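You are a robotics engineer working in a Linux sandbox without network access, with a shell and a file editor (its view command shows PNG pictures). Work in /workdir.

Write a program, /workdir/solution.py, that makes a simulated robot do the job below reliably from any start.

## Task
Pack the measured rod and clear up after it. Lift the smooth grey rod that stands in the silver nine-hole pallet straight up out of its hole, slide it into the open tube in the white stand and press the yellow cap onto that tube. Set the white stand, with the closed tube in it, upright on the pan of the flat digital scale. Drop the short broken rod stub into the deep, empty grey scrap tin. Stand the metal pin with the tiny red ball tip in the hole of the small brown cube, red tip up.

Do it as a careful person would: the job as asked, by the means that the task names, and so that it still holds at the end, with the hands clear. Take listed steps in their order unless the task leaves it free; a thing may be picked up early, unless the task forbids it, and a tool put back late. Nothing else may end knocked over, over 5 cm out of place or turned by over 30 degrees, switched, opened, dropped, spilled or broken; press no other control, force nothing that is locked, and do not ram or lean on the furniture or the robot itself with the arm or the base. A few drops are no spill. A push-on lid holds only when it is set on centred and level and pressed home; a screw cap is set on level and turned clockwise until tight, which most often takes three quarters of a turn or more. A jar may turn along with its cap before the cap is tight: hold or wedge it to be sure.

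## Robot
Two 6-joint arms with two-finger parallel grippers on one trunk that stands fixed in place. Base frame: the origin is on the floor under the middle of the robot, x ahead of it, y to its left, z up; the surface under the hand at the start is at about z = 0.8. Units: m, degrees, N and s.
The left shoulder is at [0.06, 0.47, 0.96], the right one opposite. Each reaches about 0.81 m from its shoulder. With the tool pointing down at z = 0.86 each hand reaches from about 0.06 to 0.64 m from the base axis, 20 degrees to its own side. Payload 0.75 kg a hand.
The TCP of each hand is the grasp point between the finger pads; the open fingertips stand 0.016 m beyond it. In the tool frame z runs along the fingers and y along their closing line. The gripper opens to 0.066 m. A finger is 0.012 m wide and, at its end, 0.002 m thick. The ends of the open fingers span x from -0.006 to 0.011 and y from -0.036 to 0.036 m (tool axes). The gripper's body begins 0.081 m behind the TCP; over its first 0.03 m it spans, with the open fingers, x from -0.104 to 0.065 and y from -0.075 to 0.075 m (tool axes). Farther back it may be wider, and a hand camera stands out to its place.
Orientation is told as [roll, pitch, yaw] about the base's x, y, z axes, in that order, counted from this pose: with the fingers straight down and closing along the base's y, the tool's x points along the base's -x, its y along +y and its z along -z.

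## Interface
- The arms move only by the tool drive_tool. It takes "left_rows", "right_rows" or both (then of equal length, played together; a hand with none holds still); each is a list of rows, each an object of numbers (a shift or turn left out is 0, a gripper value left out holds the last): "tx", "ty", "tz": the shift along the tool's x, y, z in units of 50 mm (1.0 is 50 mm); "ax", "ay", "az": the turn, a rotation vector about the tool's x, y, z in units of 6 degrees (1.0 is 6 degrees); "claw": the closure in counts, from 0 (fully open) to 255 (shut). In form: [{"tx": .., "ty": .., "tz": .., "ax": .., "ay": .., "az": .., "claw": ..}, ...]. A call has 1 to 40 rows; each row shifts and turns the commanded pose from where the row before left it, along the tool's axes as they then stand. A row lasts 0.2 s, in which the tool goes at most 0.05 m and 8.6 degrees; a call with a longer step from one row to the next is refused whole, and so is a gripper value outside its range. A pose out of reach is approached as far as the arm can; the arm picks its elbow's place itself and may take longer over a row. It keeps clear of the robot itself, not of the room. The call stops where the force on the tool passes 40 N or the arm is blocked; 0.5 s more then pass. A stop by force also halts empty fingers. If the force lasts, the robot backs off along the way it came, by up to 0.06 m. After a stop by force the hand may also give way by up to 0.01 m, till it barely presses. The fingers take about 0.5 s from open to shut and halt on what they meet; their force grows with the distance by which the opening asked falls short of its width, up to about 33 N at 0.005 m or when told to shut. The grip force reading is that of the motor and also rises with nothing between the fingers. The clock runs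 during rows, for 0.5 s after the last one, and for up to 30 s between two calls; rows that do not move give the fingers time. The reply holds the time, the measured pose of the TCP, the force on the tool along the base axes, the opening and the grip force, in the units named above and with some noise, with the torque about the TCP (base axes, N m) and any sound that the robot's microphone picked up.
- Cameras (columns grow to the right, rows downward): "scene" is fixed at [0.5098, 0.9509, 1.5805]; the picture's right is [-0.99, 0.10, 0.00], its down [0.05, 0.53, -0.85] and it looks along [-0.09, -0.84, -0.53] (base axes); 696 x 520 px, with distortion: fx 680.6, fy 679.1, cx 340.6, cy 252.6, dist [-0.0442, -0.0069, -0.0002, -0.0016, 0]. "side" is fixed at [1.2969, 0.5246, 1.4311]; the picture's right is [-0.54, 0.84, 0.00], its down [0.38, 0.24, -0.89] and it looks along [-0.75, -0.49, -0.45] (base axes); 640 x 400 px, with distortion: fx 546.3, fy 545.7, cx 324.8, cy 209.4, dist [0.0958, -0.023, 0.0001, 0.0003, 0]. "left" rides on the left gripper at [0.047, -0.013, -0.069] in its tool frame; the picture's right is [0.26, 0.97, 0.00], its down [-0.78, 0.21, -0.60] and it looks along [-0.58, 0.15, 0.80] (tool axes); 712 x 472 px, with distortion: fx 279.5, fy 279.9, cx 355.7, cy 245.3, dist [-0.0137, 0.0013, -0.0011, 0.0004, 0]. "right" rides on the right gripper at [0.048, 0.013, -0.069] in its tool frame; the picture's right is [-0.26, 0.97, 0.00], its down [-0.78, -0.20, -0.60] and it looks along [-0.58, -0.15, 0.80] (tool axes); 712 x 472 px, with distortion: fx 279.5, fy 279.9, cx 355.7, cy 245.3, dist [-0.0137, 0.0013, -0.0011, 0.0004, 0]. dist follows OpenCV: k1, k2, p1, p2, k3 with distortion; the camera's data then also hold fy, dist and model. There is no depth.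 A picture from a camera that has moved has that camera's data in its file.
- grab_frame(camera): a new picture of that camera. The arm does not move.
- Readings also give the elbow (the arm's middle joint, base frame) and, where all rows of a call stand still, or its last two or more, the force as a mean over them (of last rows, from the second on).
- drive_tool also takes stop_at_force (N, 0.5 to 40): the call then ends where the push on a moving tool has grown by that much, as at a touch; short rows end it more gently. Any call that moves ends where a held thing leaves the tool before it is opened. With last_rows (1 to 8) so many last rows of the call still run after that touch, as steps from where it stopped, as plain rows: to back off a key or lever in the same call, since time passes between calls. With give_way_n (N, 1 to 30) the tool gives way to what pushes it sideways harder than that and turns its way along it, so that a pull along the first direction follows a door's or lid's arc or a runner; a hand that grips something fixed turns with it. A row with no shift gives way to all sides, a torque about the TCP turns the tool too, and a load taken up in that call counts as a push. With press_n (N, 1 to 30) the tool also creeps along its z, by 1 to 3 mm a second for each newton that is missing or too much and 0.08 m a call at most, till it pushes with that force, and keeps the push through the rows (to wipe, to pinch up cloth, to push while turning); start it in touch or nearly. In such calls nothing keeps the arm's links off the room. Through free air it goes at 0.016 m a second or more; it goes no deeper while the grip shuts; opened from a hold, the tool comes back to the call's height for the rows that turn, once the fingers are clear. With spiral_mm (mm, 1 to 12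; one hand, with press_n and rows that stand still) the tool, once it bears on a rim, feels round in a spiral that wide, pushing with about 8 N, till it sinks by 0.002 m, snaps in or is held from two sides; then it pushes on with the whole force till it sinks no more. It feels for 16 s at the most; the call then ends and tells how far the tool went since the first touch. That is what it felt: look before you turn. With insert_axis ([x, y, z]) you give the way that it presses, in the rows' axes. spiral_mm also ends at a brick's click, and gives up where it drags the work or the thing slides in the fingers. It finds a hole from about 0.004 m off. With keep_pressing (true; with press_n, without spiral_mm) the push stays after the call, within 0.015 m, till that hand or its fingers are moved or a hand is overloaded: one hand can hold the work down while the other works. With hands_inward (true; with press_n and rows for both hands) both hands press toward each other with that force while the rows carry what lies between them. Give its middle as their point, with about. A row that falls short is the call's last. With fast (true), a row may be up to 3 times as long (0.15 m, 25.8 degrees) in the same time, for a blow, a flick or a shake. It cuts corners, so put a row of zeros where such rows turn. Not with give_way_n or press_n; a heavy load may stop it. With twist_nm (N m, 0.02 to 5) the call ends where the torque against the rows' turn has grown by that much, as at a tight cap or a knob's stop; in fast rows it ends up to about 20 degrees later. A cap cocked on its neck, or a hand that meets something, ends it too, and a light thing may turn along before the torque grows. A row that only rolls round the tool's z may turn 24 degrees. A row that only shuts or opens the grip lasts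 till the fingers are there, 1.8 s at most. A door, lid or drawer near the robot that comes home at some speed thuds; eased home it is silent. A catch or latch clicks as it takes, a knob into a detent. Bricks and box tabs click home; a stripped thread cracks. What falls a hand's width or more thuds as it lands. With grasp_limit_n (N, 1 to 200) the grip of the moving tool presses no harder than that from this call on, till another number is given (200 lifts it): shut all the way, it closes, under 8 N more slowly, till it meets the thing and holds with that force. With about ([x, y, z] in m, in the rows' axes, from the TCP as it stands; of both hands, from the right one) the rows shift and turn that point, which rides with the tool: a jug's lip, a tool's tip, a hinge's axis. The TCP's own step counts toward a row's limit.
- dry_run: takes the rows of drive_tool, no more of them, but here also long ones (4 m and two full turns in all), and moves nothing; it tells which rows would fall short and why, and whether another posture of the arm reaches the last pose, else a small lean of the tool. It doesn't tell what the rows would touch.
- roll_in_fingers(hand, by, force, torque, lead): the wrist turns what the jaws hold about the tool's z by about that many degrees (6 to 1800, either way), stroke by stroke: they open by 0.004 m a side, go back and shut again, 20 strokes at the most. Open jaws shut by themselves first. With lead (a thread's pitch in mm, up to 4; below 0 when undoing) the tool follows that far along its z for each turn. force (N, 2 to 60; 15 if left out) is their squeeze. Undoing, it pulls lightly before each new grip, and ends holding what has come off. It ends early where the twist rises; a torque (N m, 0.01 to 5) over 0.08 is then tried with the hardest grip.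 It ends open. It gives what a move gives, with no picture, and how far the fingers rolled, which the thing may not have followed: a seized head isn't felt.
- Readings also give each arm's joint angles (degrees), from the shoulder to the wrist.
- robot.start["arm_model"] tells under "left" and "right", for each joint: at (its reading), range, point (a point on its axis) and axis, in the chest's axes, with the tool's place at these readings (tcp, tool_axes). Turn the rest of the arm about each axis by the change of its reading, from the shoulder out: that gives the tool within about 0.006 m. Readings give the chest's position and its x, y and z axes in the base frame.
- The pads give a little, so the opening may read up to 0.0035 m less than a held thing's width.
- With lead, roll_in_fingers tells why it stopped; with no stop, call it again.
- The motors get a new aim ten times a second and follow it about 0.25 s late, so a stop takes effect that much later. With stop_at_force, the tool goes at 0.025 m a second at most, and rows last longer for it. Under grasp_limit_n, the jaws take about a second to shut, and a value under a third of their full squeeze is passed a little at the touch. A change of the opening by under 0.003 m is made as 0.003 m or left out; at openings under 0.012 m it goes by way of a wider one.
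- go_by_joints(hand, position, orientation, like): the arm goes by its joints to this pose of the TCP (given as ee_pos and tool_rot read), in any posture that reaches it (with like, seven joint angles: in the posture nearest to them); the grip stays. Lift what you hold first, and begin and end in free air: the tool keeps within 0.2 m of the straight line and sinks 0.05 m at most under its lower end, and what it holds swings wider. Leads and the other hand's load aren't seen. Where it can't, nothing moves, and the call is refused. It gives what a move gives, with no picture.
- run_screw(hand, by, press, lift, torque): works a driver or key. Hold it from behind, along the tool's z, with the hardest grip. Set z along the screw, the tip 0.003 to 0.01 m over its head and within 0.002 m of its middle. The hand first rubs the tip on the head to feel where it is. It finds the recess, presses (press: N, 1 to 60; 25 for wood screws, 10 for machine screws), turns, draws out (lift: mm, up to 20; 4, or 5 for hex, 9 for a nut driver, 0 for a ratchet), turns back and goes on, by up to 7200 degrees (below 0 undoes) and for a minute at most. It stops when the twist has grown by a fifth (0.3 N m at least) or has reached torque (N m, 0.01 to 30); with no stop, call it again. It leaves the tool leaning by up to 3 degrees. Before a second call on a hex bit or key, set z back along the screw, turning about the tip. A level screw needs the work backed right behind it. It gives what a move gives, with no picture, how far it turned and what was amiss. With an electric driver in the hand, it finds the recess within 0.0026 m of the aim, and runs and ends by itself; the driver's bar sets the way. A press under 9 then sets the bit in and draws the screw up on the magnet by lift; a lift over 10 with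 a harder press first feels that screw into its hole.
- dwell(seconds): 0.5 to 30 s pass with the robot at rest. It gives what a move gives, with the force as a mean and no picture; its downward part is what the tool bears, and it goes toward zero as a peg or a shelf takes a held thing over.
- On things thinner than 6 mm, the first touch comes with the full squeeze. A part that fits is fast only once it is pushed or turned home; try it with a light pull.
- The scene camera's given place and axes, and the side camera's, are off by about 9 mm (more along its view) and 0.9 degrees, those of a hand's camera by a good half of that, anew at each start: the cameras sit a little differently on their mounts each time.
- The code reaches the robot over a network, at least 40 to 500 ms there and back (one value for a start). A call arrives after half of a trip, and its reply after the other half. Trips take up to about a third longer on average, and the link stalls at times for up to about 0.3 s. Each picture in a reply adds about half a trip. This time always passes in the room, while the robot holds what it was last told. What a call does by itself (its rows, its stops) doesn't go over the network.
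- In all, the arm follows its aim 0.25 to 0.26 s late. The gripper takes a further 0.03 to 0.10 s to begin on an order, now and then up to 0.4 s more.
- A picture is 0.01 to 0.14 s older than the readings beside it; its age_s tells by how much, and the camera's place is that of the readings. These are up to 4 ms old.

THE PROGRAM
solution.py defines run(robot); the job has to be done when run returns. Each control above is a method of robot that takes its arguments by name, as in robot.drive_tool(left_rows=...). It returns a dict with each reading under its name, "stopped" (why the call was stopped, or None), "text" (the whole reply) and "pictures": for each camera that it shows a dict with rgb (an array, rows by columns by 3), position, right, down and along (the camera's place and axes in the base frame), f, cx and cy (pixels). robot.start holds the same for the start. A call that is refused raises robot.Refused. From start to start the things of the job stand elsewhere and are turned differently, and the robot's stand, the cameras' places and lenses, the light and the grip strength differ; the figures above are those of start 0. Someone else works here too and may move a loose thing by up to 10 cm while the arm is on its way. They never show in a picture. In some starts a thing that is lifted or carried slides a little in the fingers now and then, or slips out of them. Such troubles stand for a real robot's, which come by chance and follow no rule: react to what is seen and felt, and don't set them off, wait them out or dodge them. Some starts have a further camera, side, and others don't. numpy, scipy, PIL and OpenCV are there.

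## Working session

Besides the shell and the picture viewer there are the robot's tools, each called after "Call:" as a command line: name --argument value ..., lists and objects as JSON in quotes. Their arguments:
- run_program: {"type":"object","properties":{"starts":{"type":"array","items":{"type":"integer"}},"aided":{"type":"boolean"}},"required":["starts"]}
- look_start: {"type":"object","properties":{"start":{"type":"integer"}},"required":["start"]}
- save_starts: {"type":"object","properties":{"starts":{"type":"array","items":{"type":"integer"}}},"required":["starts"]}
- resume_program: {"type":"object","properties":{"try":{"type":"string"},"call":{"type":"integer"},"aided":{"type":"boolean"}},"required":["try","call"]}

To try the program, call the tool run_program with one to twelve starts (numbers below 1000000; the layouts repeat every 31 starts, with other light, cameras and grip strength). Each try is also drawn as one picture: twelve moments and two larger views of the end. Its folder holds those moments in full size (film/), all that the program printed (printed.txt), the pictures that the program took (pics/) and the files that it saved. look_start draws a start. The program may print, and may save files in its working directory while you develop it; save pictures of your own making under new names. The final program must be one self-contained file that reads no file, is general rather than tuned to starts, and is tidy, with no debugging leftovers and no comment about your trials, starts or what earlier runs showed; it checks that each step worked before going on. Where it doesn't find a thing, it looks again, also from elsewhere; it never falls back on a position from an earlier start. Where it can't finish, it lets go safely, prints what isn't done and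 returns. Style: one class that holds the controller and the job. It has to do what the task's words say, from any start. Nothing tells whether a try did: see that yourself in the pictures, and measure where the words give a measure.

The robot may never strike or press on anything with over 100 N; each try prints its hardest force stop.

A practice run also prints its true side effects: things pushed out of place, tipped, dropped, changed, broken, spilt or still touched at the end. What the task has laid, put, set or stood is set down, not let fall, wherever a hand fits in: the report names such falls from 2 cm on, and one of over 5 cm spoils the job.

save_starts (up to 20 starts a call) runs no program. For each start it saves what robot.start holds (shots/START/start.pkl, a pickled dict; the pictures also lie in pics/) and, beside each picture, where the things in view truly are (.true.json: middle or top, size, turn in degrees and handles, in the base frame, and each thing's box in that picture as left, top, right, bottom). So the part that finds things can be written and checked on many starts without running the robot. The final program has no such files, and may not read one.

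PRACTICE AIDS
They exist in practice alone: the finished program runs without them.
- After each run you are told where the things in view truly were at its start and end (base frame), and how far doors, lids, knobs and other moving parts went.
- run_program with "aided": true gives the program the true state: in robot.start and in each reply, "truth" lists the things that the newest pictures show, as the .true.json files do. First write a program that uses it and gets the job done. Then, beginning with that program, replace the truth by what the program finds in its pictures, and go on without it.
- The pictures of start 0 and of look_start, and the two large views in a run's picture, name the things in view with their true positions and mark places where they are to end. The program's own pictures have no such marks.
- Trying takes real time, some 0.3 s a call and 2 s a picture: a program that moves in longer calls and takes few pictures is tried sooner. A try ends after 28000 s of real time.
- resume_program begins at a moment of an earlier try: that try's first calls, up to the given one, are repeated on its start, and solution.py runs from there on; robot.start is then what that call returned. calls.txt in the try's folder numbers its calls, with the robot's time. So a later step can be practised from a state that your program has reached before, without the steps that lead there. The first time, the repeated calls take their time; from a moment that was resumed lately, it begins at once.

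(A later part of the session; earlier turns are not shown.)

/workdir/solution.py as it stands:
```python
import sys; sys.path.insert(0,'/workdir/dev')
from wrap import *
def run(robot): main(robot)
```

```bash
cd /workdir; sed -n 860,1320p job.py
```

```text
            self.loosen(name, PIVOTING * extent, self.pose(parent) @ shift(*PAD))
            self.loosen(name, spread(0, 5, 0, 0) * extent, self.pose(name))
        elif parent is None:
            self.loosen(name, spread(7 * extent, 0.2, 0.1, 5 * extent))
        else:
            self.loosen(name, spread(0.6, 0.5, 2, 0) * extent)

    def track(self, picture, name):
        """Observe a thing, and take it as shifted only if the picture clearly says so."""
        before = self.snapshot()
        still = self.observe(picture, name)
        if still is None or self.nodes[name].parent in HANDS and still.match >= MATCH and still.surprise < 8:
            return still
        unmoved, rival = self.snapshot(), still.match + (0.1 if still.surprise < 8 else -0.05)
        for extent in (1, 2.5) if still.match < MATCH else (1,):
            self.restore(before)
            self.unsettle(name, extent)
            moved = self.observe(picture, name)
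            if moved and moved.match >= max(MATCH + 0.1 * (extent > 1), rival):
                return moved
        self.restore(unmoved)
        return still

    def label(self, picture, source):
        """Note on a picture where it was taken from."""
        picture.source, picture.camera, picture.joints = source, source + " camera", {}
        picture.eye = self.pose(picture.camera)[:3, 3]
        if source in HANDS:
            picture.joints, picture.gap = {source: self.joints(source)}, self.gap(source)
        return picture

    def photograph(self, source):
        return self.label(develop(self.robot.grab_frame(camera=source)["pictures"][source]), source)

    def look(self, hand, *watched):
        """Take a picture and follow every known thing in it; the watched ones may have been shifted."""
        picture = self.photograph(hand)
        watched = dict.fromkeys(each for name in watched for each in self.lineage(name) if each in self.known())
        fits = {name: self.observe(picture, name) for name in self.known() if name not in watched}
        fits.update({name: self.track(picture, name) for name in watched})
        picture.fits = {name: fit for name, fit in fits.items() if fit}
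        picture.seen = {name for name, fit in picture.fits.items() if fit.match >= MATCH}
        return picture

    def explain(self, picture):
        """Blank out the outlines of the known things, for a search of a picture."""
        self.assume(picture.joints)
        mask = np.ones(picture.size[::-1], np.uint8)
        for name in self.known():
            view = self.pose(name, picture.camera)
            columns, rows = np.rint(project(picture, carry(view, self.marks_in_sight(picture, name, view)[0][:, :3]))).T
            mask[rows.astype(int), columns.astype(int)] = 0
        picture.unexplained = cv2.erode(mask, np.ones((7, 7)))

    def bench_map(self, pictures, name, level, cell):
        """The pictures' edges, laid over one another on a level above the bench."""
        ticks = [np.arange(low, high, cell) for low, high in WORK_AREA.T]
        cells = grid(*ticks, level).reshape(len(ticks[0]), -1, 3)
        total, weights = 0, 0
        for picture in pictures:
            self.assume(picture.joints)
            camera = self.pose(picture.camera)
            points = carry(invert(camera), cells)
            coarse = points[2::4, 2::4]
            seen = in_sight(picture, coarse.reshape(-1, 3), self.blockers(picture, name, invert(camera)))
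            steepness = (camera[2, 3] - level) / length(coarse)
            weight = cv2.resize(seen.reshape(steepness.shape) * (steepness > 0.45) * steepness ** 2, cells.shape[1::-1])
            total = total + weight * edge_map(picture, points, SHAPES[name].parts[0].tint)
            weights = weights + weight
        return total / (weights + 0.3)

    def support(self, point, without=None):
        """The height of the surface under a point."""
        floors = {"pallet": PALLET_TOP, "stand": STAND_TOP, "scale": SCALE_TOP, "tin": TIN_FLOOR}
        tops = [floor for name, floor in floors.items() if self.nodes[name].known and name != without
                and outside(SHAPES[name].solids[0].planes, carry(invert(self.pose(name)), [[*point[:2], 14]]))[0] < 0]
        return max(tops, default=0.0)

    def overlaps(self, name, pose):
        """Whether a thing at a pose would lie inside another one."""
        core = carry(pose, np.linspace(0.2, 0.8, 7)[:, None] * UP * SHAPES[name].top)
        return any(outside(SHAPES[other].solids[0].planes, carry(invert(self.pose(other)), core)).min() < 0
                   for other in self.others(name) if not SHAPES[other].mouths)

    def guesses(self, pictures, name, rest, floor):
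        """Poses at which a thing may rest on a level: rest turns it onto the side that is down."""
        thing, rest = SHAPES[name], resting(name, rest, floor)
        cell = 2.5 if thing.width > 30 else 1.5
        marks = outline(self.appearance(name, rest), turn(x=np.pi) @ shift(z=-5000) @ rest, cell / 5000)
        heights = carry(rest, marks[:, :3] * (UP if thing.period == 0 else 1))[:, 2]
        levels, layers = np.unique(max(heights) + 8 * np.rint((heights - max(heights)) / 8), return_inverse=True)
        fields = [self.bench_map(pictures, name, level, cell) for level in levels]
        marks[:, :3], marks[:, 3:6] = carry(rest, marks[:, :3]), marks[:, 3:6] @ rest[:3, :3].T
        yaws = np.arange(0, (thing.period if stands(rest) else 360) * DEG + 1e-6, 3 * cell / length(marks[:, :2]).max())
        poses = []
        for _, row, column, yaw in best_places(fields, layers, cell, marks, yaws):
            place = WORK_AREA[0] + cell * np.array([row, column])
            pose = shift(*place) @ turn(z=yaw) @ rest
            if self.support(place) == floor and not self.overlaps(name, pose):
                poses.append(pose)
        return poses[:4]

    def slants(self, pictures, name):
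        """Poses at which a long thing may stand with its foot caught in a hole."""
        thing, found = SHAPES[name], []
        tips = grid(np.arange(-40, 40, 1.5), np.arange(-40, 40, 1.5), 0) * DEG
        axes = Rotation.from_rotvec(tips).apply(UP * thing.top)
        for foot in [carry(self.pose(other), foot) for other in self.known() for foot in SNAGS.get(other, [])]:
            scores = 0
            for picture in pictures:
                self.assume(picture.joints)
                bench = invert(self.pose(picture.camera))
                scores += flanks(picture, carry(bench, foot), carry(bench, foot + axes), thing.width / 2)
            found.append((-scores.max(), shift(*foot) @ turn(*tips[scores.argmax()])))
        return [pose for _, pose in sorted(found, key=first)[:3]]

    def options(self, pictures, name, rests):
        """Where a thing may be, as lists of (parent, pose, deviations); the usual places come first."""
        snug = spread(0.6, 0.3, 0.6, 1)
        if name == "rod" and "pallet" in self.known():
            yield [("pallet", shift(x, y, PALLET_HOLE_FLOOR), snug) for x, y in PALLET_HOLES]
        across = 25 if len(pictures) == 1 else 4
        for rest, floor in rests:
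            doubt = spread(across, 4, 4, 4) if 0.01 < abs(rest[2, 2]) < 0.999 else spread(across, 0.2, 0.1, 4)
            yield [(None, pose, doubt) for pose in self.guesses(pictures, name, rest, floor)]
        parent, height = SEATS.get(name, (None, 0))
        if parent in self.known():
            yield [(parent, shift(z=level), snug) for level in [height] + [TUBE_TOP] * (name == "cap")]
        if name in ("rod", "pin"):
            yield [(None, pose, spread(2, 4, 1.5, 1)) for pose in self.slants(pictures, name)]

    def evidence(self, pictures, name):
        """How well pictures bear out a thing's place; below zero, they speak against it."""
        return sum(fit.shown * (fit.match - 0.5) for picture in pictures if (fit := self.observe(picture, name)))

    def is_scenery(self, name):
        """Whether the survey already showed what is now taken for a thing, when the thing itself was elsewhere."""
        return length(self.middle(name) - self.homes[name]) > 20 and self.evidence(self.album, name) > 0

    def find(self, pictures, name, rests=None):
        """Search pictures for a thing, and adopt the place that they bear out best."""
        self.attach(name, None)
        self.nodes[name].known = False
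        before = best = self.snapshot()
        for picture in pictures:
            self.explain(picture)
        most = 0.0
        for options in self.options(pictures, name, rests or RESTS.get(name, [(UPRIGHT, 0.0)])):
            for parent, pose, deviations in options:
                self.put(name, parent, pose, deviations)
                # A guess that is free to tip finds edges more easily, and needs more of them.
                evidence, found = self.evidence(pictures, name) - 0.3 - 3 * deviations[3], self.snapshot()
                if evidence > most and not (name in self.homes and self.is_scenery(name)):
                    most, best = evidence, found
                self.restore(before)
            if most > 0.2 * len(pictures) * (name in self.homes):
                break
        self.restore(best)
        self.assume({hand: self.joints(hand) for hand in HANDS})
        return most > 0


    # ------------------------------------------------------------ moving

    def joints(self, hand):
        return backward(self.links[hand], read_pose(self.reply, hand))

    def gap(self, hand):
        return 1000 * self.reply[hand + "_finger_gap"]

    def joints_for(self, hand, pose, least_bend=20 * DEG):
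        """The readings at which a hand truly has a pose."""
        arm = self.nodes[hand + " arm"]
        as_read = invert(self.nodes[hand + " base"].pose @ arm.pose) @ pose @ invert(self.nodes[hand].pose)
        return backward(self.links[hand], as_read, least_bend) - arm.offsets

    def aim_at(self, hand, pose):
        """Note a new command, and how it winds up the joints."""
        change = backward(self.links[hand], pose) - backward(self.links[hand], self.command[hand])
        self.windup[hand] = np.clip(self.windup[hand] + change, -STICK, STICK)
        self.command[hand] = pose

    def drive(self, hand, aims, gap=None):
        """Command a hand through poses, as the robot reads them; gap also sets the fingers."""
        poses = [self.command[hand]]
        for aim in aims:
            origin = poses[-1]
            step = to_step(invert(origin) @ aim)
            count = 1 + int(max(length(step[:3]) / 48, length(step[3:]) / (8.3 * DEG)))
            poses += [origin @ from_step(step * (index + 1) / count) for index in range(count)]
        poses = poses[1:] + poses[-1:]
        for begin in range(0, len(poses), 40):
            rows = []
            for pose in poses[begin:begin + 40]:
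                row = to_step(invert(self.command[hand]) @ pose) / np.repeat([50, 6 * DEG], 3)
                rows.append(dict(zip(("tx", "ty", "tz", "ax", "ay", "az"), row.tolist())))
                self.aim_at(hand, pose)
            if gap is not None:
                rows[len(rows) // 3]["claw"] = round(255 * (1 - min(gap, OPEN) / OPEN))
            began = self.reply["t"]
            self.reply = self.robot.drive_tool(**{hand + "_rows": rows})
            self.windup[hand] *= np.exp(-np.clip(self.reply["t"] - began - 0.2 * (len(rows) - 2), 0.5, 3) / CREEP)
            self.assume({hand: self.joints(hand)})
            self.snapped |= "snap" in self.reply.get("heard", "")
            if self.reply["stopped"]:
                self.command[hand], self.windup[hand] = read_pose(self.reply, hand), SAG.copy()
                break
        for name in self.riders(hand)[:1]:
            if self.gap(hand) < SHAPES[name].width - 5:
                self.attach(name, None)
                self.nodes[name].known = False
                self.drive(hand, [], OPENINGS[name])
                raise RuntimeError(f"the {name} slipped out of the fingers")
        return not self.reply["stopped"]

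    def follow(self, hand, path, gap=None, afresh=False):
        """Drive through joint readings, leading each joint by what its friction holds back."""
        last, windup = self.joints(hand), self.windup[hand]
        if afresh:
            lead = -SAG - LOAD_SAG * ("stand" in self.riders(hand))
        else:
            lead = backward(self.links[hand], self.command[hand]) - last - windup
        aims = []
        for joints in path:
            eagerness = np.minimum(np.abs(joints - last) / NOTICE, 1)
            windup = windup + (np.sign(joints - last) * STICK - windup) * eagerness
            aims.append(forward(self.links[hand], joints + lead + windup)[0])
            last = joints
        return self.drive(hand, aims, gap)

    def line(self, start, end, stride):
        """Poses along the straight way between two others."""
        step = to_step(invert(start) @ end)
        count = int(np.ceil(max(length(step[:3]) / stride, length(step[3:]) / (5 * DEG)) - 1e-6))
        return [start @ from_step(step * (index + 1) / count) for index in range(count)]

    def glide(self, hand, goal, gap=None, stride=12):
        path = self.line(self.pose(hand), goal, stride)
        return self.follow(hand, [self.joints_for(hand, pose) for pose in path], gap)

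    def miss(self, hand, goal, point):
        """The way from a point of the hand to where the pose goal would put it."""
        return carry(goal, point) - carry(self.pose(hand), point)

    def steer(self, hand, goal, point=PAD, within=1.2):
        """Correct the hand until the readings show it at a pose nearby."""
        for _ in range(8):
            step = to_step(invert(self.pose(hand)) @ goal)
            if length(self.miss(hand, goal, point) * [1, 1, 0.5]) < within and length(step[3:]) < 1.2 * DEG:
                return True
            if not self.glide(hand, self.pose(hand) @ from_step(step * (1 if length(step[:3]) > 4 else 0.8))):
                break
        return False

    def nudge(self, hand, move):
        """Shift the command without turning it, in short rows, which the arm follows most evenly."""
        shares = np.linspace(0, 1, 2 + int(length(move) / 2))[1:]
        return self.drive(hand, [shift(*share * move) @ self.command[hand] for share in shares])

    def slide(self, hand, goal, way, stride, point=PAD, give=20.0, within=0.5):
        """Move a point of the hand along a line to its goal, a stride at a time.

        Ends there, or where the command has gone on by give while the hand stays. Gives the distance left.
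        """
        left = least = self.miss(hand, goal, point) @ way
        owed, begun = 0.0, False
        while left > within and owed < give:
            ahead = np.clip(0.8 * left, 0.8, stride)
            if begun:
                moved = self.nudge(hand, ahead * way + 0.55 * (self.miss(hand, goal, point) - left * way))
            else:
                moved = begun = self.glide(hand, shift(*min(ahead, 4) * way) @ self.pose(hand))
            left = self.miss(hand, goal, point) @ way
            least, owed = (left, 0.0) if left < least - 0.5 * max(ahead, owed) else (least, owed + ahead)
            if not moved or "snap" in self.reply.get("heard", ""):
                break
        return left

    def rise(self, hand, height):
        return self.slide(hand, shift(z=height + 2) @ self.pose(hand), UP, 7, give=45, within=2) < 4

    def relax(self, hand):
        """Take the push off whatever the hand bears on."""
        self.drive(hand, [forward(self.links[hand], self.joints(hand) - SAG)[0]])
        self.windup[hand] = np.zeros(6)

    def relief(self, hand):
        """A map, in cm, of the heights that a hand and its load have to keep."""
        heights = np.full((120, 200), 45.0 if self.riders(hand) else CRUISE)
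        points = self.skin(self.others(hand))
        np.maximum.at(heights, tuple((points[:, :2] // 10 + [20, 100]).astype(int).T), points[:, 2] + 25)
        heights = cv2.dilate(heights, cv2.getStructuringElement(cv2.MORPH_ELLIPSE, (9, 9)))
        return lambda places: heights[tuple((places[:, :2] // 10 + [20, 100]).astype(int).T)]

    def travel(self, hand, goal, gap=None):
        """Go to a pose by way of a level at which the hand and its load pass over everything."""
        palm = [(x, y, -81) for x in np.linspace(-104, 65, 5) for y in np.linspace(-75, 75, 5)]
        bulk = np.vstack([body.points for body in fingers(OPEN) + PALM] + [palm, self.skin(self.riders(hand), hand)])
        start, arm, relief = self.pose(hand), self.nodes[hand + " arm"], self.relief(hand)
        here, there = self.joints_for(hand, start), self.joints_for(hand, goal)
        count = 2 + int(max(np.abs(there - here).max() / (6 * DEG), length((goal - start)[:3, 3]) / 35))
        poses = [self.pose(hand + " base") @ arm.pose @ forward(self.links[hand], joints + arm.offsets)[0]
                 for joints in np.linspace(here, there, count)]
        if "stand" in self.riders(hand):
            # The stand is kept upright all the way.
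            ups = np.linspace(start[2, :3], goal[2, :3], count)
            poses = [pose @ turn(*np.cross(up, pose[2, :3])) for pose, up in zip(poses, ups)]
        level = max(pose[2, 3] + (relief(points := carry(pose, bulk)) - points[:, 2]).max() for pose in poses)
        poses = [shift(z=max(0, level - pose[2, 3])) @ pose for pose in poses]
        bend = min(42 * DEG, here[2] - 12 * DEG, there[2] - 12 * DEG)
        path = self.line(start, poses[0], 25) + poses + poses[-1:] + self.line(poses[-1], goal, 22)
        return self.follow(hand, paced([here] + [self.joints_for(hand, pose, bend) for pose in path]), gap, afresh=True)

    def park(self, hand):
        side = np.sign(self.links[hand][0, 1])
        rest = shift(290, 430 * side, 270) @ pointing(0, 0)
        for _ in range(3):
            if length((rest - self.pose(hand))[:3, 3]) > 40:
                self.travel(hand, rest)

    def go(self, hand, goal, gap=None):
        """Travel to a pose, with the other hand out of the way."""
        self.park(HANDS[1 - HANDS.index(hand)])
        require(any(self.travel(hand, goal, gap) for _ in range(6)), f"the {hand} arm was stopped on its way")

    # ------------------------------------------------------------ choosing poses

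    def skin(self, names, origin=None):
        """Points on the surfaces of things."""
        return np.vstack([np.zeros((0, 3))] + [carry(self.pose(name, origin), SHAPES[name].skin) for name in names])

    def crowding(self, pose, gap, obstacles):
        """A cost that grows as a hand comes near the bench, the walls or points of other things."""
        near = carry(invert(pose), obstacles)
        near = near[(np.abs(near[:, :2]) < [130, 100]).all(1) & (near[:, 2] < 40)]
        cost = 0.0
        for bodies, margin in ((fingers(gap), 3), (PALM, 6)):
            corners = carry(pose, np.vstack([body.points for body in bodies]))
            room = min([outside(body.planes, near).min(initial=99) for body in bodies]
                       + [2 * corners[:, 2].min(), 590 - np.abs(corners[:, 1]).max(), corners[:, 0].min() - 175])
            if room <= margin - 4:
                return np.inf
            cost += 4 * np.exp((margin - room) / (1.5 * margin)) + TIGHT * (room < margin)
        return cost

    def viewpoints(self, hand, point, distance):
        """Poses, with their costs, from which a hand's camera sees a point clear of the fingers and their load."""
        sight_line = unit(np.array([0.45 if self.riders(hand) else 0.0, -0.45, 1.0]))
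        back = shift(*-carry(self.pose(hand + " camera", hand), distance * sight_line))
        obstacles, load, relief = self.skin(self.others(hand)), self.skin(self.riders(hand), hand), self.relief(hand)
        views = []
        for heading in np.arange(-180, 180, 30) * DEG:
            for lean in np.array([-25, -10, 5, 20, 40]) * DEG:
                pose = shift(*point) @ pointing(heading, lean) @ back
                cost = strain(self.joints_for(hand, pose)) + 2 * lean ** 2
                if cost < 5 and (relief(points := carry(pose, load)) < points[:, 2]).all():
                    views.append((cost + self.crowding(shift(z=-25) @ pose, OPEN + 30, obstacles), pose))
        return [view for view in views if view[0] < 5]

    # ------------------------------------------------------------ searching

    def lookers(self):
        """The hands whose cameras may go and look; while one carries a thing, the other stays out of its way."""
        return [hand for hand in HANDS if self.riders(hand)] or HANDS

    def look_from(self, hand, pose, *watched):
        self.go(hand, pose, None if self.riders(hand) else OPEN)
        return self.look(hand, *watched)

    def look_at(self, point, distance, earlier=(), watched=(), hands=None, along=np.zeros(3)):
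        """A list with one picture of a point, if any can be had: from a new side, and best along a line."""
        views = []
        for hand in hands or self.lookers():
            for cost, pose in self.viewpoints(hand, point, distance):
                camera = pose @ self.nodes[hand + " camera"].pose
                cost += sum(4 * np.exp(-length(camera[:3, 3] - old.eye) / 70) for old in earlier)
                cost -= 10 * abs(unit(camera[:3, 3] - point) @ along)
                cost -= sum(6 * self.marks_in_sight(self.lenses[hand], name, invert(camera) @ self.pose(name))[1]
                            for name in watched)
                views.append((cost + length((pose - self.pose(hand))[:3, 3]) / 400, hand, pose))
        return [self.look_from(*min(views, key=first)[1:], *watched)] if views else []

    def confirm(self, name, along=np.zeros(3)):
        """Look from up to three sides for a thing about where the model has it. Gives the picture that shows it."""
        pictures = []
        for distance in (210, 240, 290):
            pictures += self.look_at(self.middle(name), distance, pictures, [name], along=along)
            if pictures and name in pictures[-1].seen:
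                return pictures[-1]
        return None

    def sweep(self, name):
        """Yields pictures, each of which uncovers the most of the places that a thing may have got to."""
        cells = np.array([[*place, self.support(place) + 5] for place in grid(*map(np.arange, *WORK_AREA, (20, 20)))])
        odds = np.exp(-length(cells[:, :2] - self.middle(name)[:2]) / 80)
        views = []
        for hand, place in itertools.product(self.lookers(), grid(*map(np.linspace, *WORK_AREA, (5, 8)), 0)):
            for cost, pose in self.viewpoints(hand, place, 290 - 50 * self.searches[name]):
                lens, bench = self.lenses[hand], invert(pose @ self.nodes[hand + " camera"].pose)
                points = carry(bench, cells)
                sharpness = np.minimum(330 / length(points), 1) ** 5
                gain = sharpness * in_sight(lens, points, self.blockers(lens, name, bench))
                views.append(Record(hand=hand, pose=pose, gain=gain, liking=np.exp(-0.05 * cost)))
        while views:
            view = max(views, key=lambda each: each.liking * each.gain @ odds)
            odds *= 1 - 0.7 * view.gain
            views = [other for other in views if length((other.pose - view.pose)[:3, 3]) > 70]
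            yield self.look_from(view.hand, view.pose)

    def retrace(self, pictures):
        """Find anew the large things that are missing from all of the pictures, since they may hide a small one."""
        for name in self.known():
            matches = [picture.fits[name].match for picture in pictures if name in picture.fits]
            if SHAPES[name].width > 30 and len(matches) > 1 and max(matches) < 0.4:
                self.find(pictures, name)

    def search(self, name):
        """Look for a thing around its last place, and on all over the bench; check a find from close by."""
        require(self.searches[name] < 2, f"the {name} was not found")
        sweep, pictures = self.sweep(name), []
        for count in (4, 3, 4, 5, 0):
            self.nodes[name].known = False
            pictures += itertools.islice(sweep, count)
            self.retrace(pictures)
            if self.find(pictures, name):
                close = []
                for distance in (190, 220, 250):
                    close += self.look_at(self.middle(name), distance, close, [name])
                    if sum(picture.fits[name].match - 0.5 for picture in close if name in picture.fits) > 0.52:
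                        return
                pictures += close
        self.nodes[name].known = False
        self.searches[name] += 1
        raise RuntimeError(f"the {name} was not found")

    def need(self, *names):
        """Search for those of the things, and of the ones that carry them, whose places aren't known."""
        for name in names:
            for each in self.lineage(name):
                if not self.nodes[each].known:
                    self.search(each)

    def relocate(self, name):
        """Look for a thing that a picture failed to show: where it should be, with its carrier, and on its own."""
        carrier = self.lineage(name)[0]
        if self.confirm(name):
            return
        if carrier != name and not self.confirm(carrier):
            self.search(carrier)
            if self.confirm(name):
                return
        self.search(name)

    def shows(self, picture, name):
        """Whether a picture bears out a thing's place; a weak match needs its carrier not to be missing."""
        carrier = self.lineage(name)[0]
        missing = carrier in picture.fits and carrier not in picture.seen
        return name in picture.seen and (picture.fits[name].match > 0.75 or not missing)

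    def approach(self, hand, name, pose, gap=None):
        """Go to a pose (a function of the model) near a thing, and make sure that the thing is still there."""
```

```bash
cd /workdir; sed -n 1320,1802p job.py
```

```text
        """Go to a pose (a function of the model) near a thing, and make sure that the thing is still there."""
        self.go(hand, pose(), gap)
        if not self.shows(self.look(hand, name, *self.riders(hand)[:1]), name):
            before = self.top(name)
            self.relocate(name)
            require(length(self.top(name) - before) < 15, f"the {name} has been moved")
            self.go(hand, pose(), gap)

    def watch(self, hand, name):
        """Look again at a thing that a hand is close to, and at what the hand holds."""
        held = self.riders(hand)[:1]
        fits = self.look(hand, name, *held).fits
        for each in [name] + held:
            matches = [fits[part].match for part in self.lineage(each) if part in fits]
            require(max(matches, default=1) > 0.4, f"the {each} is not where it was")

    def novelty(self, hand, pose, name):
        """How much a picture of a thing from a pose would tell about the arm."""
        arm = self.nodes[hand + " arm"]
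        present, arm.joints = arm.joints, self.joints_for(hand, pose)
        steps = self.relative(hand + " camera", name)[1] / spread(0.4, 0.6, 0.2, 0.1)[:, None]
        arm.joints = present
        return np.linalg.slogdet(np.eye(6) + steps @ self.covariance @ steps.T)[1]

    def calibrate(self, hand, names, distances):
        """Look at things from the postures that tell most about the arm's and the camera's errors."""
        pictures = []
        for distance in distances:
            views = [(self.novelty(hand, pose, name) - 0.5 * cost, pose) for name in names if self.nodes[name].known
                     for cost, pose in self.viewpoints(hand, self.top(name), distance)]
            if views:
                self.go(hand, max(views, key=first)[1], OPEN)
                pictures.append(self.look(hand))
        return pictures

    def survey(self):
        """Find the pallet, calibrate the right arm on it, find the other things and calibrate the left arm."""
        pictures = []
        for place in SURVEY:
            new = self.look_at([*place, 0], 340, hands=["right"])
            pictures += new
            if new and "pallet" not in self.known() and self.find(new, "pallet"):
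                pictures += self.calibrate("right", ["pallet"], (260, 260, 240))
        self.need("pallet")
        for name in SHAPES:
            if name not in self.known():
                self.find(pictures, name)
        pictures += self.calibrate("right", ["pallet", "stand", "cube"], (190, 190, 170))
        self.need("scale")
        pictures += self.look_at(self.top("scale"), 330, hands=["left"])
        self.album = pictures + self.calibrate("left", ["scale", "tin"], (280, 240, 200))
        self.homes = {name: self.middle(name) for name in self.known()}


    # ------------------------------------------------------------ handling

    def round_grips(self, name):
        """The grips on a round thing as it rests, each with the pose of the hand in the thing's axes."""
        pose, thing, heights = self.pose(name), SHAPES[name], HOLDS[name].heights
        floor = carry(pose, thing.solids[0].points)[:, 2].min()
        if abs(pose[2, 2]) > 0.95:
            heights = [heights[0] if pose[2, 2] > 0 else thing.top - heights[0]]
            angles = grid(range(0, 360, 15), 0, range(5, 55, 5)) * DEG
        else:
            lengthwise = np.arctan2(pose[1, 2], pose[0, 2]) / DEG + [0, 180]
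            angles = grid(lengthwise, range(-24, 25, 12), range(-55, 60, 5)) * DEG
        grips = []
        for height, (heading, roll, lean), gap in itertools.product(heights, angles, (OPENINGS[name], thing.width + 9)):
            hand = shift(*carry(pose, height * UP)) @ turn(z=heading) @ turn(x=roll) @ pointing(0, lean) @ shift(*-PAD)
            # Close to the floor, a thing is taken with the very tips of the fingers.
            sunk = floor + 1 + abs(roll) * gap / 2 - carry(hand, TOES)[:, 2].min()
            grips.append(Record(pose=invert(pose) @ hand @ shift(z=min(0, sunk / hand[2, 2])), height=height, gap=gap,
                                cost=lean ** 2 + 80 * roll ** 2 + 2 * (gap < OPENINGS[name])))
        return grips

    def grips(self, name):
        """The grips on a thing. The stand is taken by its long sides, a little behind the tube."""
        if name != "stand":
            return self.round_grips(name)
        return [Record(pose=turn(z=end) @ shift(-back, 0, height) @ pointing(0, lean * DEG) @ shift(*-PAD),
                       gap=OPENINGS[name], cost=((lean - 35) / 20) ** 2 + ((back - 12) / 10) ** 2 + (height - 26) / 4)
                for end, lean, back, height in grid((0, np.pi), range(35, 60, 5), (15, 22, 30), (26, 36))]

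    def apt_grips(self, name):
        """Those of the grips with which a thing can be brought into its seat."""
        if name not in SEATS:
            return self.grips(name)
        hold, grips = HOLDS[name], self.grips(name)
        for grip in grips:
            lean = np.arctan2(-grip.pose[2, 0], -grip.pose[2, 2]) / DEG
            grip.cost += ((lean - hold.lean) / 15) ** 2 + ((grip.height - hold.heights[0]) / 10) ** 2
        return [grip for grip in grips if grip.cost < 13 and grip.height > hold.heights[0] - 13]

    def round_goals(self, name, height):
        """For a grip: costs and the hand's poses, upright and tipped, with a thing's foot at a height in its seat."""
        def goals(grip):
            seat = shift(*self.top(TARGETS[name])[:2], height)
            poses = [seat @ turn(z=yaw * DEG) @ grip for yaw in range(0, 360, 15)]
            return [(0, pose, pose @ shift(z=-15) @ turn(y=ROUTES[name][0][2] * DEG)) for pose in poses]

        return goals

    def resting_goals(self, name):
        """The same for setting a thing down on the bare bench, between the other things and toward its target."""
        obstacles = KDTree(self.skin(self.others(name))[:, :2])
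        corners = [self.pose(other)[:2, 3] for other in self.others(name) if self.nodes[other].parent is None]
        places = [place for ends in itertools.combinations(corners, 2) for place in np.linspace(*ends, 13)]
        places = np.reshape([place for place in places if self.support(place) == 0], (-1, 2))
        rests = []
        for rest, yaw in itertools.product([UPRIGHT] if name == "stand" else [UPRIGHT, LYING], range(0, 360, 30)):
            pose = turn(z=yaw * DEG) @ resting(name, rest, 6)
            rooms = obstacles.query(places[:, None] + carry(pose, SHAPES[name].skin[::3])[:, :2])[0].min(1)
            costs = 200 / (rooms + 1) + length(places - self.top(TARGETS[name])[:2]) / 70
            # A thing that has to lie is handiest with its top toward the robot.
            costs += lies(pose) * (5 + 3 * pose[0, 2])
            rests += [(costs[best], shift(*places[best]) @ pose)
                      for best in np.argsort(costs)[:40:13] if rooms[best] > 10]
        return lambda grip: [(cost, pose @ turn(z=-np.arctan2(grip[1, 2], grip[0, 2])) @ grip) for cost, pose in rests]

    def best_goal(self, hand, name, goals):
        """The cost and the pose of the best among goals for a hand that carries a thing."""
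        obstacles = self.skin(self.others(name))
        ranked = [(cost + max(clumsiness(self.joints_for(hand, pose)) for pose in poses), poses)
                  for cost, *poses in goals]
        best = np.inf, None
        for cost, poses in sorted(ranked, key=first):
            if cost >= best[0]:
                break
            cost += max(self.crowding(pose, OPENINGS[name], obstacles) for pose in poses)
            best = min(best, (cost, poses[0]), key=first)
        return best

    def plan(self, name, grips, goals):
        """Choose the hand and the grip that best take a thing to one of its goals. Where none can, the hand is None."""
        start, obstacles = self.pose(name), self.skin(self.others(name))
        picks = [(grip.cost + clumsiness(self.joints_for(hand, start @ grip.pose)), hand, grip)
                 for hand in HANDS for grip in grips]
        best, weighed = Record(cost=np.inf, hand=None), 0
        for cost, hand, grip in sorted(picks, key=first):
            if cost >= best.cost or weighed > 100:
                break
            cost += self.crowding(shift(z=3 * lies(start)) @ start @ grip.pose, grip.gap, obstacles)
            if cost < best.cost:
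                cost += self.best_goal(hand, name, goals(grip.pose))[0]
                weighed += cost < TIGHT
            if cost < best.cost:
                best = Record(cost=cost, hand=hand, grip=grip)
        return best

    def apt_plan(self, name, goals):
        """The plan that takes a thing to its target; of a rod that lies, either end may become the top."""
        plan = self.plan(name, self.apt_grips(name), goals)
        if name == "rod" and lies(self.pose(name)):
            before = self.snapshot()
            self.reverse(name)
            other = self.plan(name, self.apt_grips(name), goals)
            if other.cost < plan.cost:
                return other
            self.restore(before)
        return plan

    def pick(self, name, plan, rise):
        """Take a thing and lift it straight up. Gives the hand that holds it."""
        require(plan.hand, f"no hand can take the {name}")
        hand, grip = plan.hand, plan.grip

        def above(height):
            return shift(z=height) @ self.pose(name) @ grip.pose

        clear = max(30, self.skin([name])[:, 2].max() + 30 - above(0)[2, 3])
        self.approach(hand, name, lambda: above(clear), grip.gap)
        self.steer(hand, above(clear - 10), within=2)
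        self.slide(hand, above(9), -UP, 8, within=3)
        self.watch(hand, name)
        if lies(self.pose(name)):
            self.slide(hand, above(3), -UP, 3, give=6, within=1)
            reached = self.slide(hand, above(-4), -UP, 1.5, give=3) < 7
            # Fingers that close on a slant have to keep bearing down, to stay on the floor.
            if abs(self.pose(hand)[2, 1]) < 0.1:
                self.relax(hand)
        else:
            reached = self.slide(hand, above(0), -UP, 3, give=10, within=1) < 3
        require(reached, f"the fingers did not get down to the {name}")
        self.drive(hand, [], 0)
        if not -4 < self.gap(hand) - SHAPES[name].width < 2:
            self.drive(hand, [], grip.gap)
            raise RuntimeError(f"the fingers missed the {name}")
        self.centre_in_hand(hand, name)
        self.look(hand)
        self.lift(hand, name, rise)
        return hand

    def lift(self, hand, name, rise):
        """Raise a thing that has just been gripped. If it slides down in the fingers, put it back for a new grip."""
        level = self.pose(name)[2, 3]
        require(self.rise(hand, rise), f"the {name} did not come up")
        self.look(hand, name)
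        gain = self.pose(name)[2, 3] - level
        if gain < rise - 7 and self.slide(hand, shift(z=-gain) @ self.pose(hand), -UP, 3, give=20, within=1) < 12:
            self.release(hand, name, 40)
            raise RuntimeError(f"the {name} slid down in the fingers")

    def take(self, name, goals, rise):
        """Pick up a thing, unless it is held already. One that lies too awkwardly is set down anew instead."""
        if self.nodes[name].parent not in HANDS:
            self.put_down()
            plan = self.apt_plan(name, goals)
            if plan.cost > TIGHT:
                self.relocate(name)
                plan = self.apt_plan(name, goals)
                detour = self.plan(name, self.grips(name), self.resting_goals(name))
                if detour.cost + TIGHT / 2 < plan.cost:
                    self.pick(name, detour, rise)
                    self.put_down()
                    raise RuntimeError(f"the {name} had to be set down anew for a better grip")
            self.pick(name, plan, rise)
        return self.nodes[name].parent

    def centre_in_hand(self, hand, name):
        """The shut fingers have drawn a thing's axis into the plane between them."""
        self.attach(name, hand)
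        self.loosen(name, np.array([0.5, 3, 0.5, 3 * DEG, 0.7 * DEG, 3 * DEG]), self.pose(hand))
        view = self.nodes[name].pose
        points = np.array([[0, 0, 0], UP * SHAPES[name].top] + [[50, 0, 0]] * (SHAPES[name].period > 0))
        slopes = np.c_[np.tile(view[1, :3], (len(points), 1)), np.cross(points, view[1, :3])] / 0.3
        offsets = carry(view, points)[:, 1] / -0.3
        self.correct(hand, name, Record(view=view, weight=slopes.T @ slopes, pull=slopes.T @ offsets))

    def foot(self, name):
        """Where a held thing's foot is in the hand."""
        return self.nodes[name].pose[:3, 3]

    def aiming(self, hand, name, goals):
        """Choose how a hand holds a thing over its target.

        Gives a function for the hand's pose by the height of the thing's foot, its offset and a turn about it.
        """
        target = TARGETS[name]
        goal = self.best_goal(hand, name, goals(self.pose(hand, name)))[1]
        require(goal is not None, f"the {target} is out of reach")
        seat = shift(*-self.top(target)) @ goal @ self.pose(name, hand)

        def aim(height, offset=np.zeros(3), tip=np.zeros(3)):
            foot = (self.top(target) + seat[:3, 3]) * [1, 1, 0] + height * UP + offset
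            return shift(*foot) @ turn(*tip) @ frame(seat[:3, :3]) @ self.pose(hand, name)

        return aim

    def enter(self, hand, name, aim):
        """Lead the held thing past the rim of its seat and right it; gives whether it went in."""
        route, target = ROUTES[name], TARGETS[name]
        rim = SHAPES[target].top
        way = unit(aim(rim)[:3, :3] @ (self.foot(name) - self.nodes[hand + " camera"].pose[:3, 3]) * [1, 1, 0])

        def at(past, over, tip):
            return aim(rim + over, past * way, np.cross(UP, way) * tip * DEG)

        def height():
            return self.pose(name)[2, 3] - rim

        self.steer(hand, at(*route[0]), self.foot(name), 1.5)
        if name == "rod":
            # The long rod turns in the fingers at the least touch. Here its foot stands out against the white tube.
            self.unsettle(name, 0.4)
            self.watch(hand, target)
        self.slide(hand, at(*route[1]), direction(at(*route[0]), at(*route[1])), 3, self.foot(name), 10, 1.5)
        self.watch(hand, target)
        for before, after in zip(route[1:], route[2:]):
            if height() > before[1] + 5.5:
                break
            if after[2] == before[2]:
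                self.slide(hand, at(*after), direction(at(*before), at(*after)), 1.5, self.foot(name), 5, 0.7)
            else:
                self.glide(hand, at(*after), stride=1)
            if name == "cap" and self.snapped:
                return True
        self.watch(hand, target)
        if target in SEATS:
            self.seat(target)
        if height() < 0.6 * route[-1][1]:
            return True
        self.rise(hand, route[0][1] - height())
        self.watch(hand, target)
        return False

    def insert(self, name, goals, rise):
        """Take a thing to its seat and into its mouth. Gives the hand, and its pose by the height of the foot."""
        target = TARGETS[name]
        hand = self.take(name, goals, rise)
        aim = self.aiming(hand, name, goals)
        self.approach(hand, target, lambda: aim(SHAPES[target].top + ROUTES[name][0][1] + 14))
        entered = any(self.enter(hand, name, aim) for _ in range(3))
        require(entered, f"the {name} did not get past the rim of the {target}")
        return hand, aim

    def release(self, hand, name, retreat):
        """Let go of a thing, and draw the hand away."""
        self.relax(hand)
        self.attach(name, None)
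        self.loosen(name, spread(1.5, 3, 2, 1))
        self.drive(hand, [], OPENINGS[name])
        self.glide(hand, shift(z=retreat) @ self.pose(hand) @ shift(z=-retreat / 2))

    def check(self, hand, name):
        """Look at a thing that a hand has just let go of."""
        if not self.shows(self.look(hand, name), name):
            self.relocate(name)

    def put_down(self):
        """Set whatever a hand holds down on the bench."""
        for hand in HANDS:
            for name in self.riders(hand)[:1]:
                goal = self.best_goal(hand, name, self.resting_goals(name)(self.pose(hand, name)))[1]
                require(goal is not None, f"there is no room to put the {name} down")
                self.go(hand, shift(z=25) @ goal)
                self.steer(hand, shift(z=12) @ goal, within=3)
                self.slide(hand, goal, -UP, 5, within=2)
                self.slide(hand, shift(z=-20) @ goal, -UP, 2, give=5)
                rest = shift(z=-6) @ goal @ self.pose(name, hand)
                self.release(hand, name, 50)
                self.put(name, None, rest, spread(0.3, 0.3, 0.3, 0.3))
                self.unsettle(name, 0.5)
                self.check(hand, name)

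    # ------------------------------------------------------------ the steps

    def pack_rod(self):
        self.need("rod", "stand", "tube")
        hand, aim = self.insert("rod", self.round_goals("rod", 28), 26)
        toe = carry(self.pose(hand), TOES)[:, 2].min()
        low = max(TUBE_FLOOR, self.pose("rod")[2, 3] - toe + TUBE_TOP + 3)
        self.slide(hand, aim(low), -UP, 10, self.foot("rod"), give=14, within=2)
        require(self.pose("rod")[2, 3] < STAND_TOP + 15, "the rod stuck in the tube")
        self.release(hand, "rod", 30)
        self.seat("rod")
        self.check(hand, "rod")

    def orient_cap(self):
        """Look at an end of the cap: the open one is darker inside than on its rim."""
        if picture := self.confirm("cap", self.pose("cap")[:3, 2]):
            view = self.pose("cap", picture.camera)
            top_shows = view[:3, 2] @ carry(view, UP * CAP_HEIGHT / 2) < 0
            rings = np.array([circle(radius, z=CAP_HEIGHT * top_shows) for radius in (10.7, 7.5)])
            rim, inside = sample(picture, linear_light, project(picture, carry(view, rings)))[..., 0]
            if (np.mean(inside < 0.8 * rim) > 0.5) == top_shows:
                self.reverse("cap")

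    def cap_tube(self):
        self.need("cap", "rod")
        if self.nodes["cap"].parent is None:
            self.orient_cap()
        goals = self.round_goals("cap", TUBE_TOP)
        if self.nodes["cap"].parent == "tube" and self.pose("cap")[2, 3] < TUBE_TOP - 2.5:
            hand = self.take("cap", goals, 0)
        else:
            hand = self.insert("cap", goals, 5)[0]
        push = self.top("tube") - 19 * UP - self.pose("cap")[:3, 3]
        self.slide(hand, shift(*push) @ self.pose(hand), -UP, 3, self.foot("cap"), give=45)
        self.presses += 1
        self.release(hand, "cap", 30)
        self.seat("cap")
        self.check(hand, "cap")

    def scale_in_view(self):
        """Whether the scene camera sees the scale about where the model has it."""
        fit = self.track(self.photograph("scene"), "scale")
        return bool(fit) and fit.match >= MATCH

    def weigh_stand(self):
        def goals(grip):
            pan = self.pose("scale") @ PAN
            return [((x * x + y * y) / 20 ** 2 + 2 * np.sin(2 * yaw) ** 2, pan @ shift(x, y) @ turn(z=yaw) @ grip)
                    for x, y, yaw in grid((-20, -10, 0), (-20, -10, 0, 10, 20), np.arange(0, 360, 15) * DEG)]

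        self.put_down()
        self.need("cap", "scale")
        self.relocate("scale")
        self.park("left")
        watched = self.scale_in_view()
        hand = self.take("stand", goals, SCALE_TOP)
        aim = self.aiming(hand, "stand", goals)
        self.go(hand, aim(SCALE_TOP + 18))
        # The stand hides most of the scale from the hand's own camera.
        unmoved = "scale" in self.look(hand, "stand").seen or not watched or self.scale_in_view()
        require(unmoved, "the scale has been moved")
        self.steer(hand, aim(SCALE_TOP + 16), self.foot("stand"), 3)
        self.slide(hand, aim(SCALE_TOP + 4), -UP, 5, self.foot("stand"), within=2)
        self.slide(hand, aim(SCALE_TOP - 10), -UP, 3, self.foot("stand"), give=8)
        require(abs(self.pose("stand")[2, 3] - SCALE_TOP) < 8, "the stand did not come to rest on the pan")
        self.release(hand, "stand", 65)
        self.seat("tube")
        self.check(hand, "stand")

    def scrap_stub(self):
        def goals(_):
            tin = self.pose("tin")
            return [((height - 55) / 5, tin @ shift(z=height) @ pointing(heading * DEG, lean * DEG) @ shift(-2))
                    for height in (55, 65, 75) for heading in range(0, 360, 30) for lean in (0, 15, 30)]

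        self.need("stub", "tin")
        hand = self.take("stub", goals, 5)
        aim = self.aiming(hand, "stub", goals)
        low = (self.best_goal(hand, "stub", goals(None))[1] @ self.pose("stub", hand))[2, 3]
        self.approach(hand, "tin", lambda: aim(TIN_TOP + 30))
        self.steer(hand, aim(TIN_TOP + 10), self.foot("stub"), 3)
        require(self.slide(hand, aim(low), -UP, 12, within=3) < 12, "the stub did not get down into the tin")
        self.put("stub", None, self.pose("tin") @ resting("stub", LYING, TIN_FLOOR), np.zeros(6))
        self.nodes["stub"].known = False
        self.drive(hand, [], 22)
        self.glide(hand, shift(z=50) @ self.pose(hand))
        pictures = []
        for distance in (170, 200, 230, 180, 210):
            pictures += self.look_at(self.top("tin"), distance, pictures[-1:], ["tin", "stub"])
            if len(pictures) > 1 and self.find(pictures, "stub", [(LYING, TIN_FLOOR), (UPRIGHT, TIN_FLOOR)]):
                return
        self.search("stub")

    def stand_pin(self):
        self.need("pin", "cube")
        hand = self.insert("pin", self.round_goals("pin", CUBE_FLOOR + 5), 8)[0]
        down = shift(z=CUBE_FLOOR + 1 - self.pose("pin")[2, 3])
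        self.slide(hand, down @ self.pose(hand), -UP, 5, self.foot("pin"), give=10, within=1.5)
        require(self.pose("pin")[2, 3] < CUBE_TOP - 15, "the pin stuck in the cube")
        self.release(hand, "pin", 45)
        self.seat("pin")
        self.check(hand, "pin")

    def done(self, name):
        """Whether a thing has been seen in its final place."""
        if name not in self.known():
            return False
        node = self.nodes[name]
        if name == "stub":
            return self.support(self.top(name)) == TIN_FLOOR
        if name == "stand":
            place = invert(PAN) @ self.pose(name, "scale")
            return length(place[:2, 3]) < 36 and abs(place[2, 3]) < 4 and tilt(place) < 4 * DEG
        fast = name != "cap" or self.snapped or self.presses >= 3
        return fast and node.parent == SEATS[name][0] and node.pose[2, 3] < SEATS[name][1] + 2

    def attempt(self, step, name=None):
        """Carry out a step until it has got a thing to its place, or else until it has run through once.

        After every three setbacks, what is in hand is set down and taken anew.
        """
        for count in range(ATTEMPTS):
            if self.done(name):
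                break
            try:
                if count % 3 == 0:
                    self.put_down()
                step()
                if name is None:
                    break
            except (RuntimeError, self.robot.Refused) as setback:
                print(f"Setback: {setback}.")
        return self.done(name)

    def withdraw(self):
        self.put_down()
        for hand in HANDS:
            self.park(hand)

    def work(self):
        """Do the steps, look over the packed tube, and make good in a second round what is still amiss."""
        self.attempt(self.survey)
        for last_round in (False, True):
            self.searches = dict.fromkeys(SHAPES, 0)
            for name, step in (("rod", self.pack_rod), ("cap", self.cap_tube), ("stand", self.weigh_stand)):
                if not self.attempt(step, name):
                    break
            self.attempt(self.scrap_stub, "stub")
            self.attempt(self.stand_pin, "pin")
            if self.done("stand") and not last_round:
                self.attempt(lambda: self.relocate("cap"))
        self.attempt(self.withdraw)
        for name, target in TARGETS.items():
            if not self.done(name):
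                print(f"Not done: the {name} has not been seen in its place at the {target}.")


def run(robot):
    Packer(robot).work()
```

```bash
cd /workdir; cp job.py solution.py; python3 -c "import solution"; wc -l solution.py
```

```text
1802 solution.py
```

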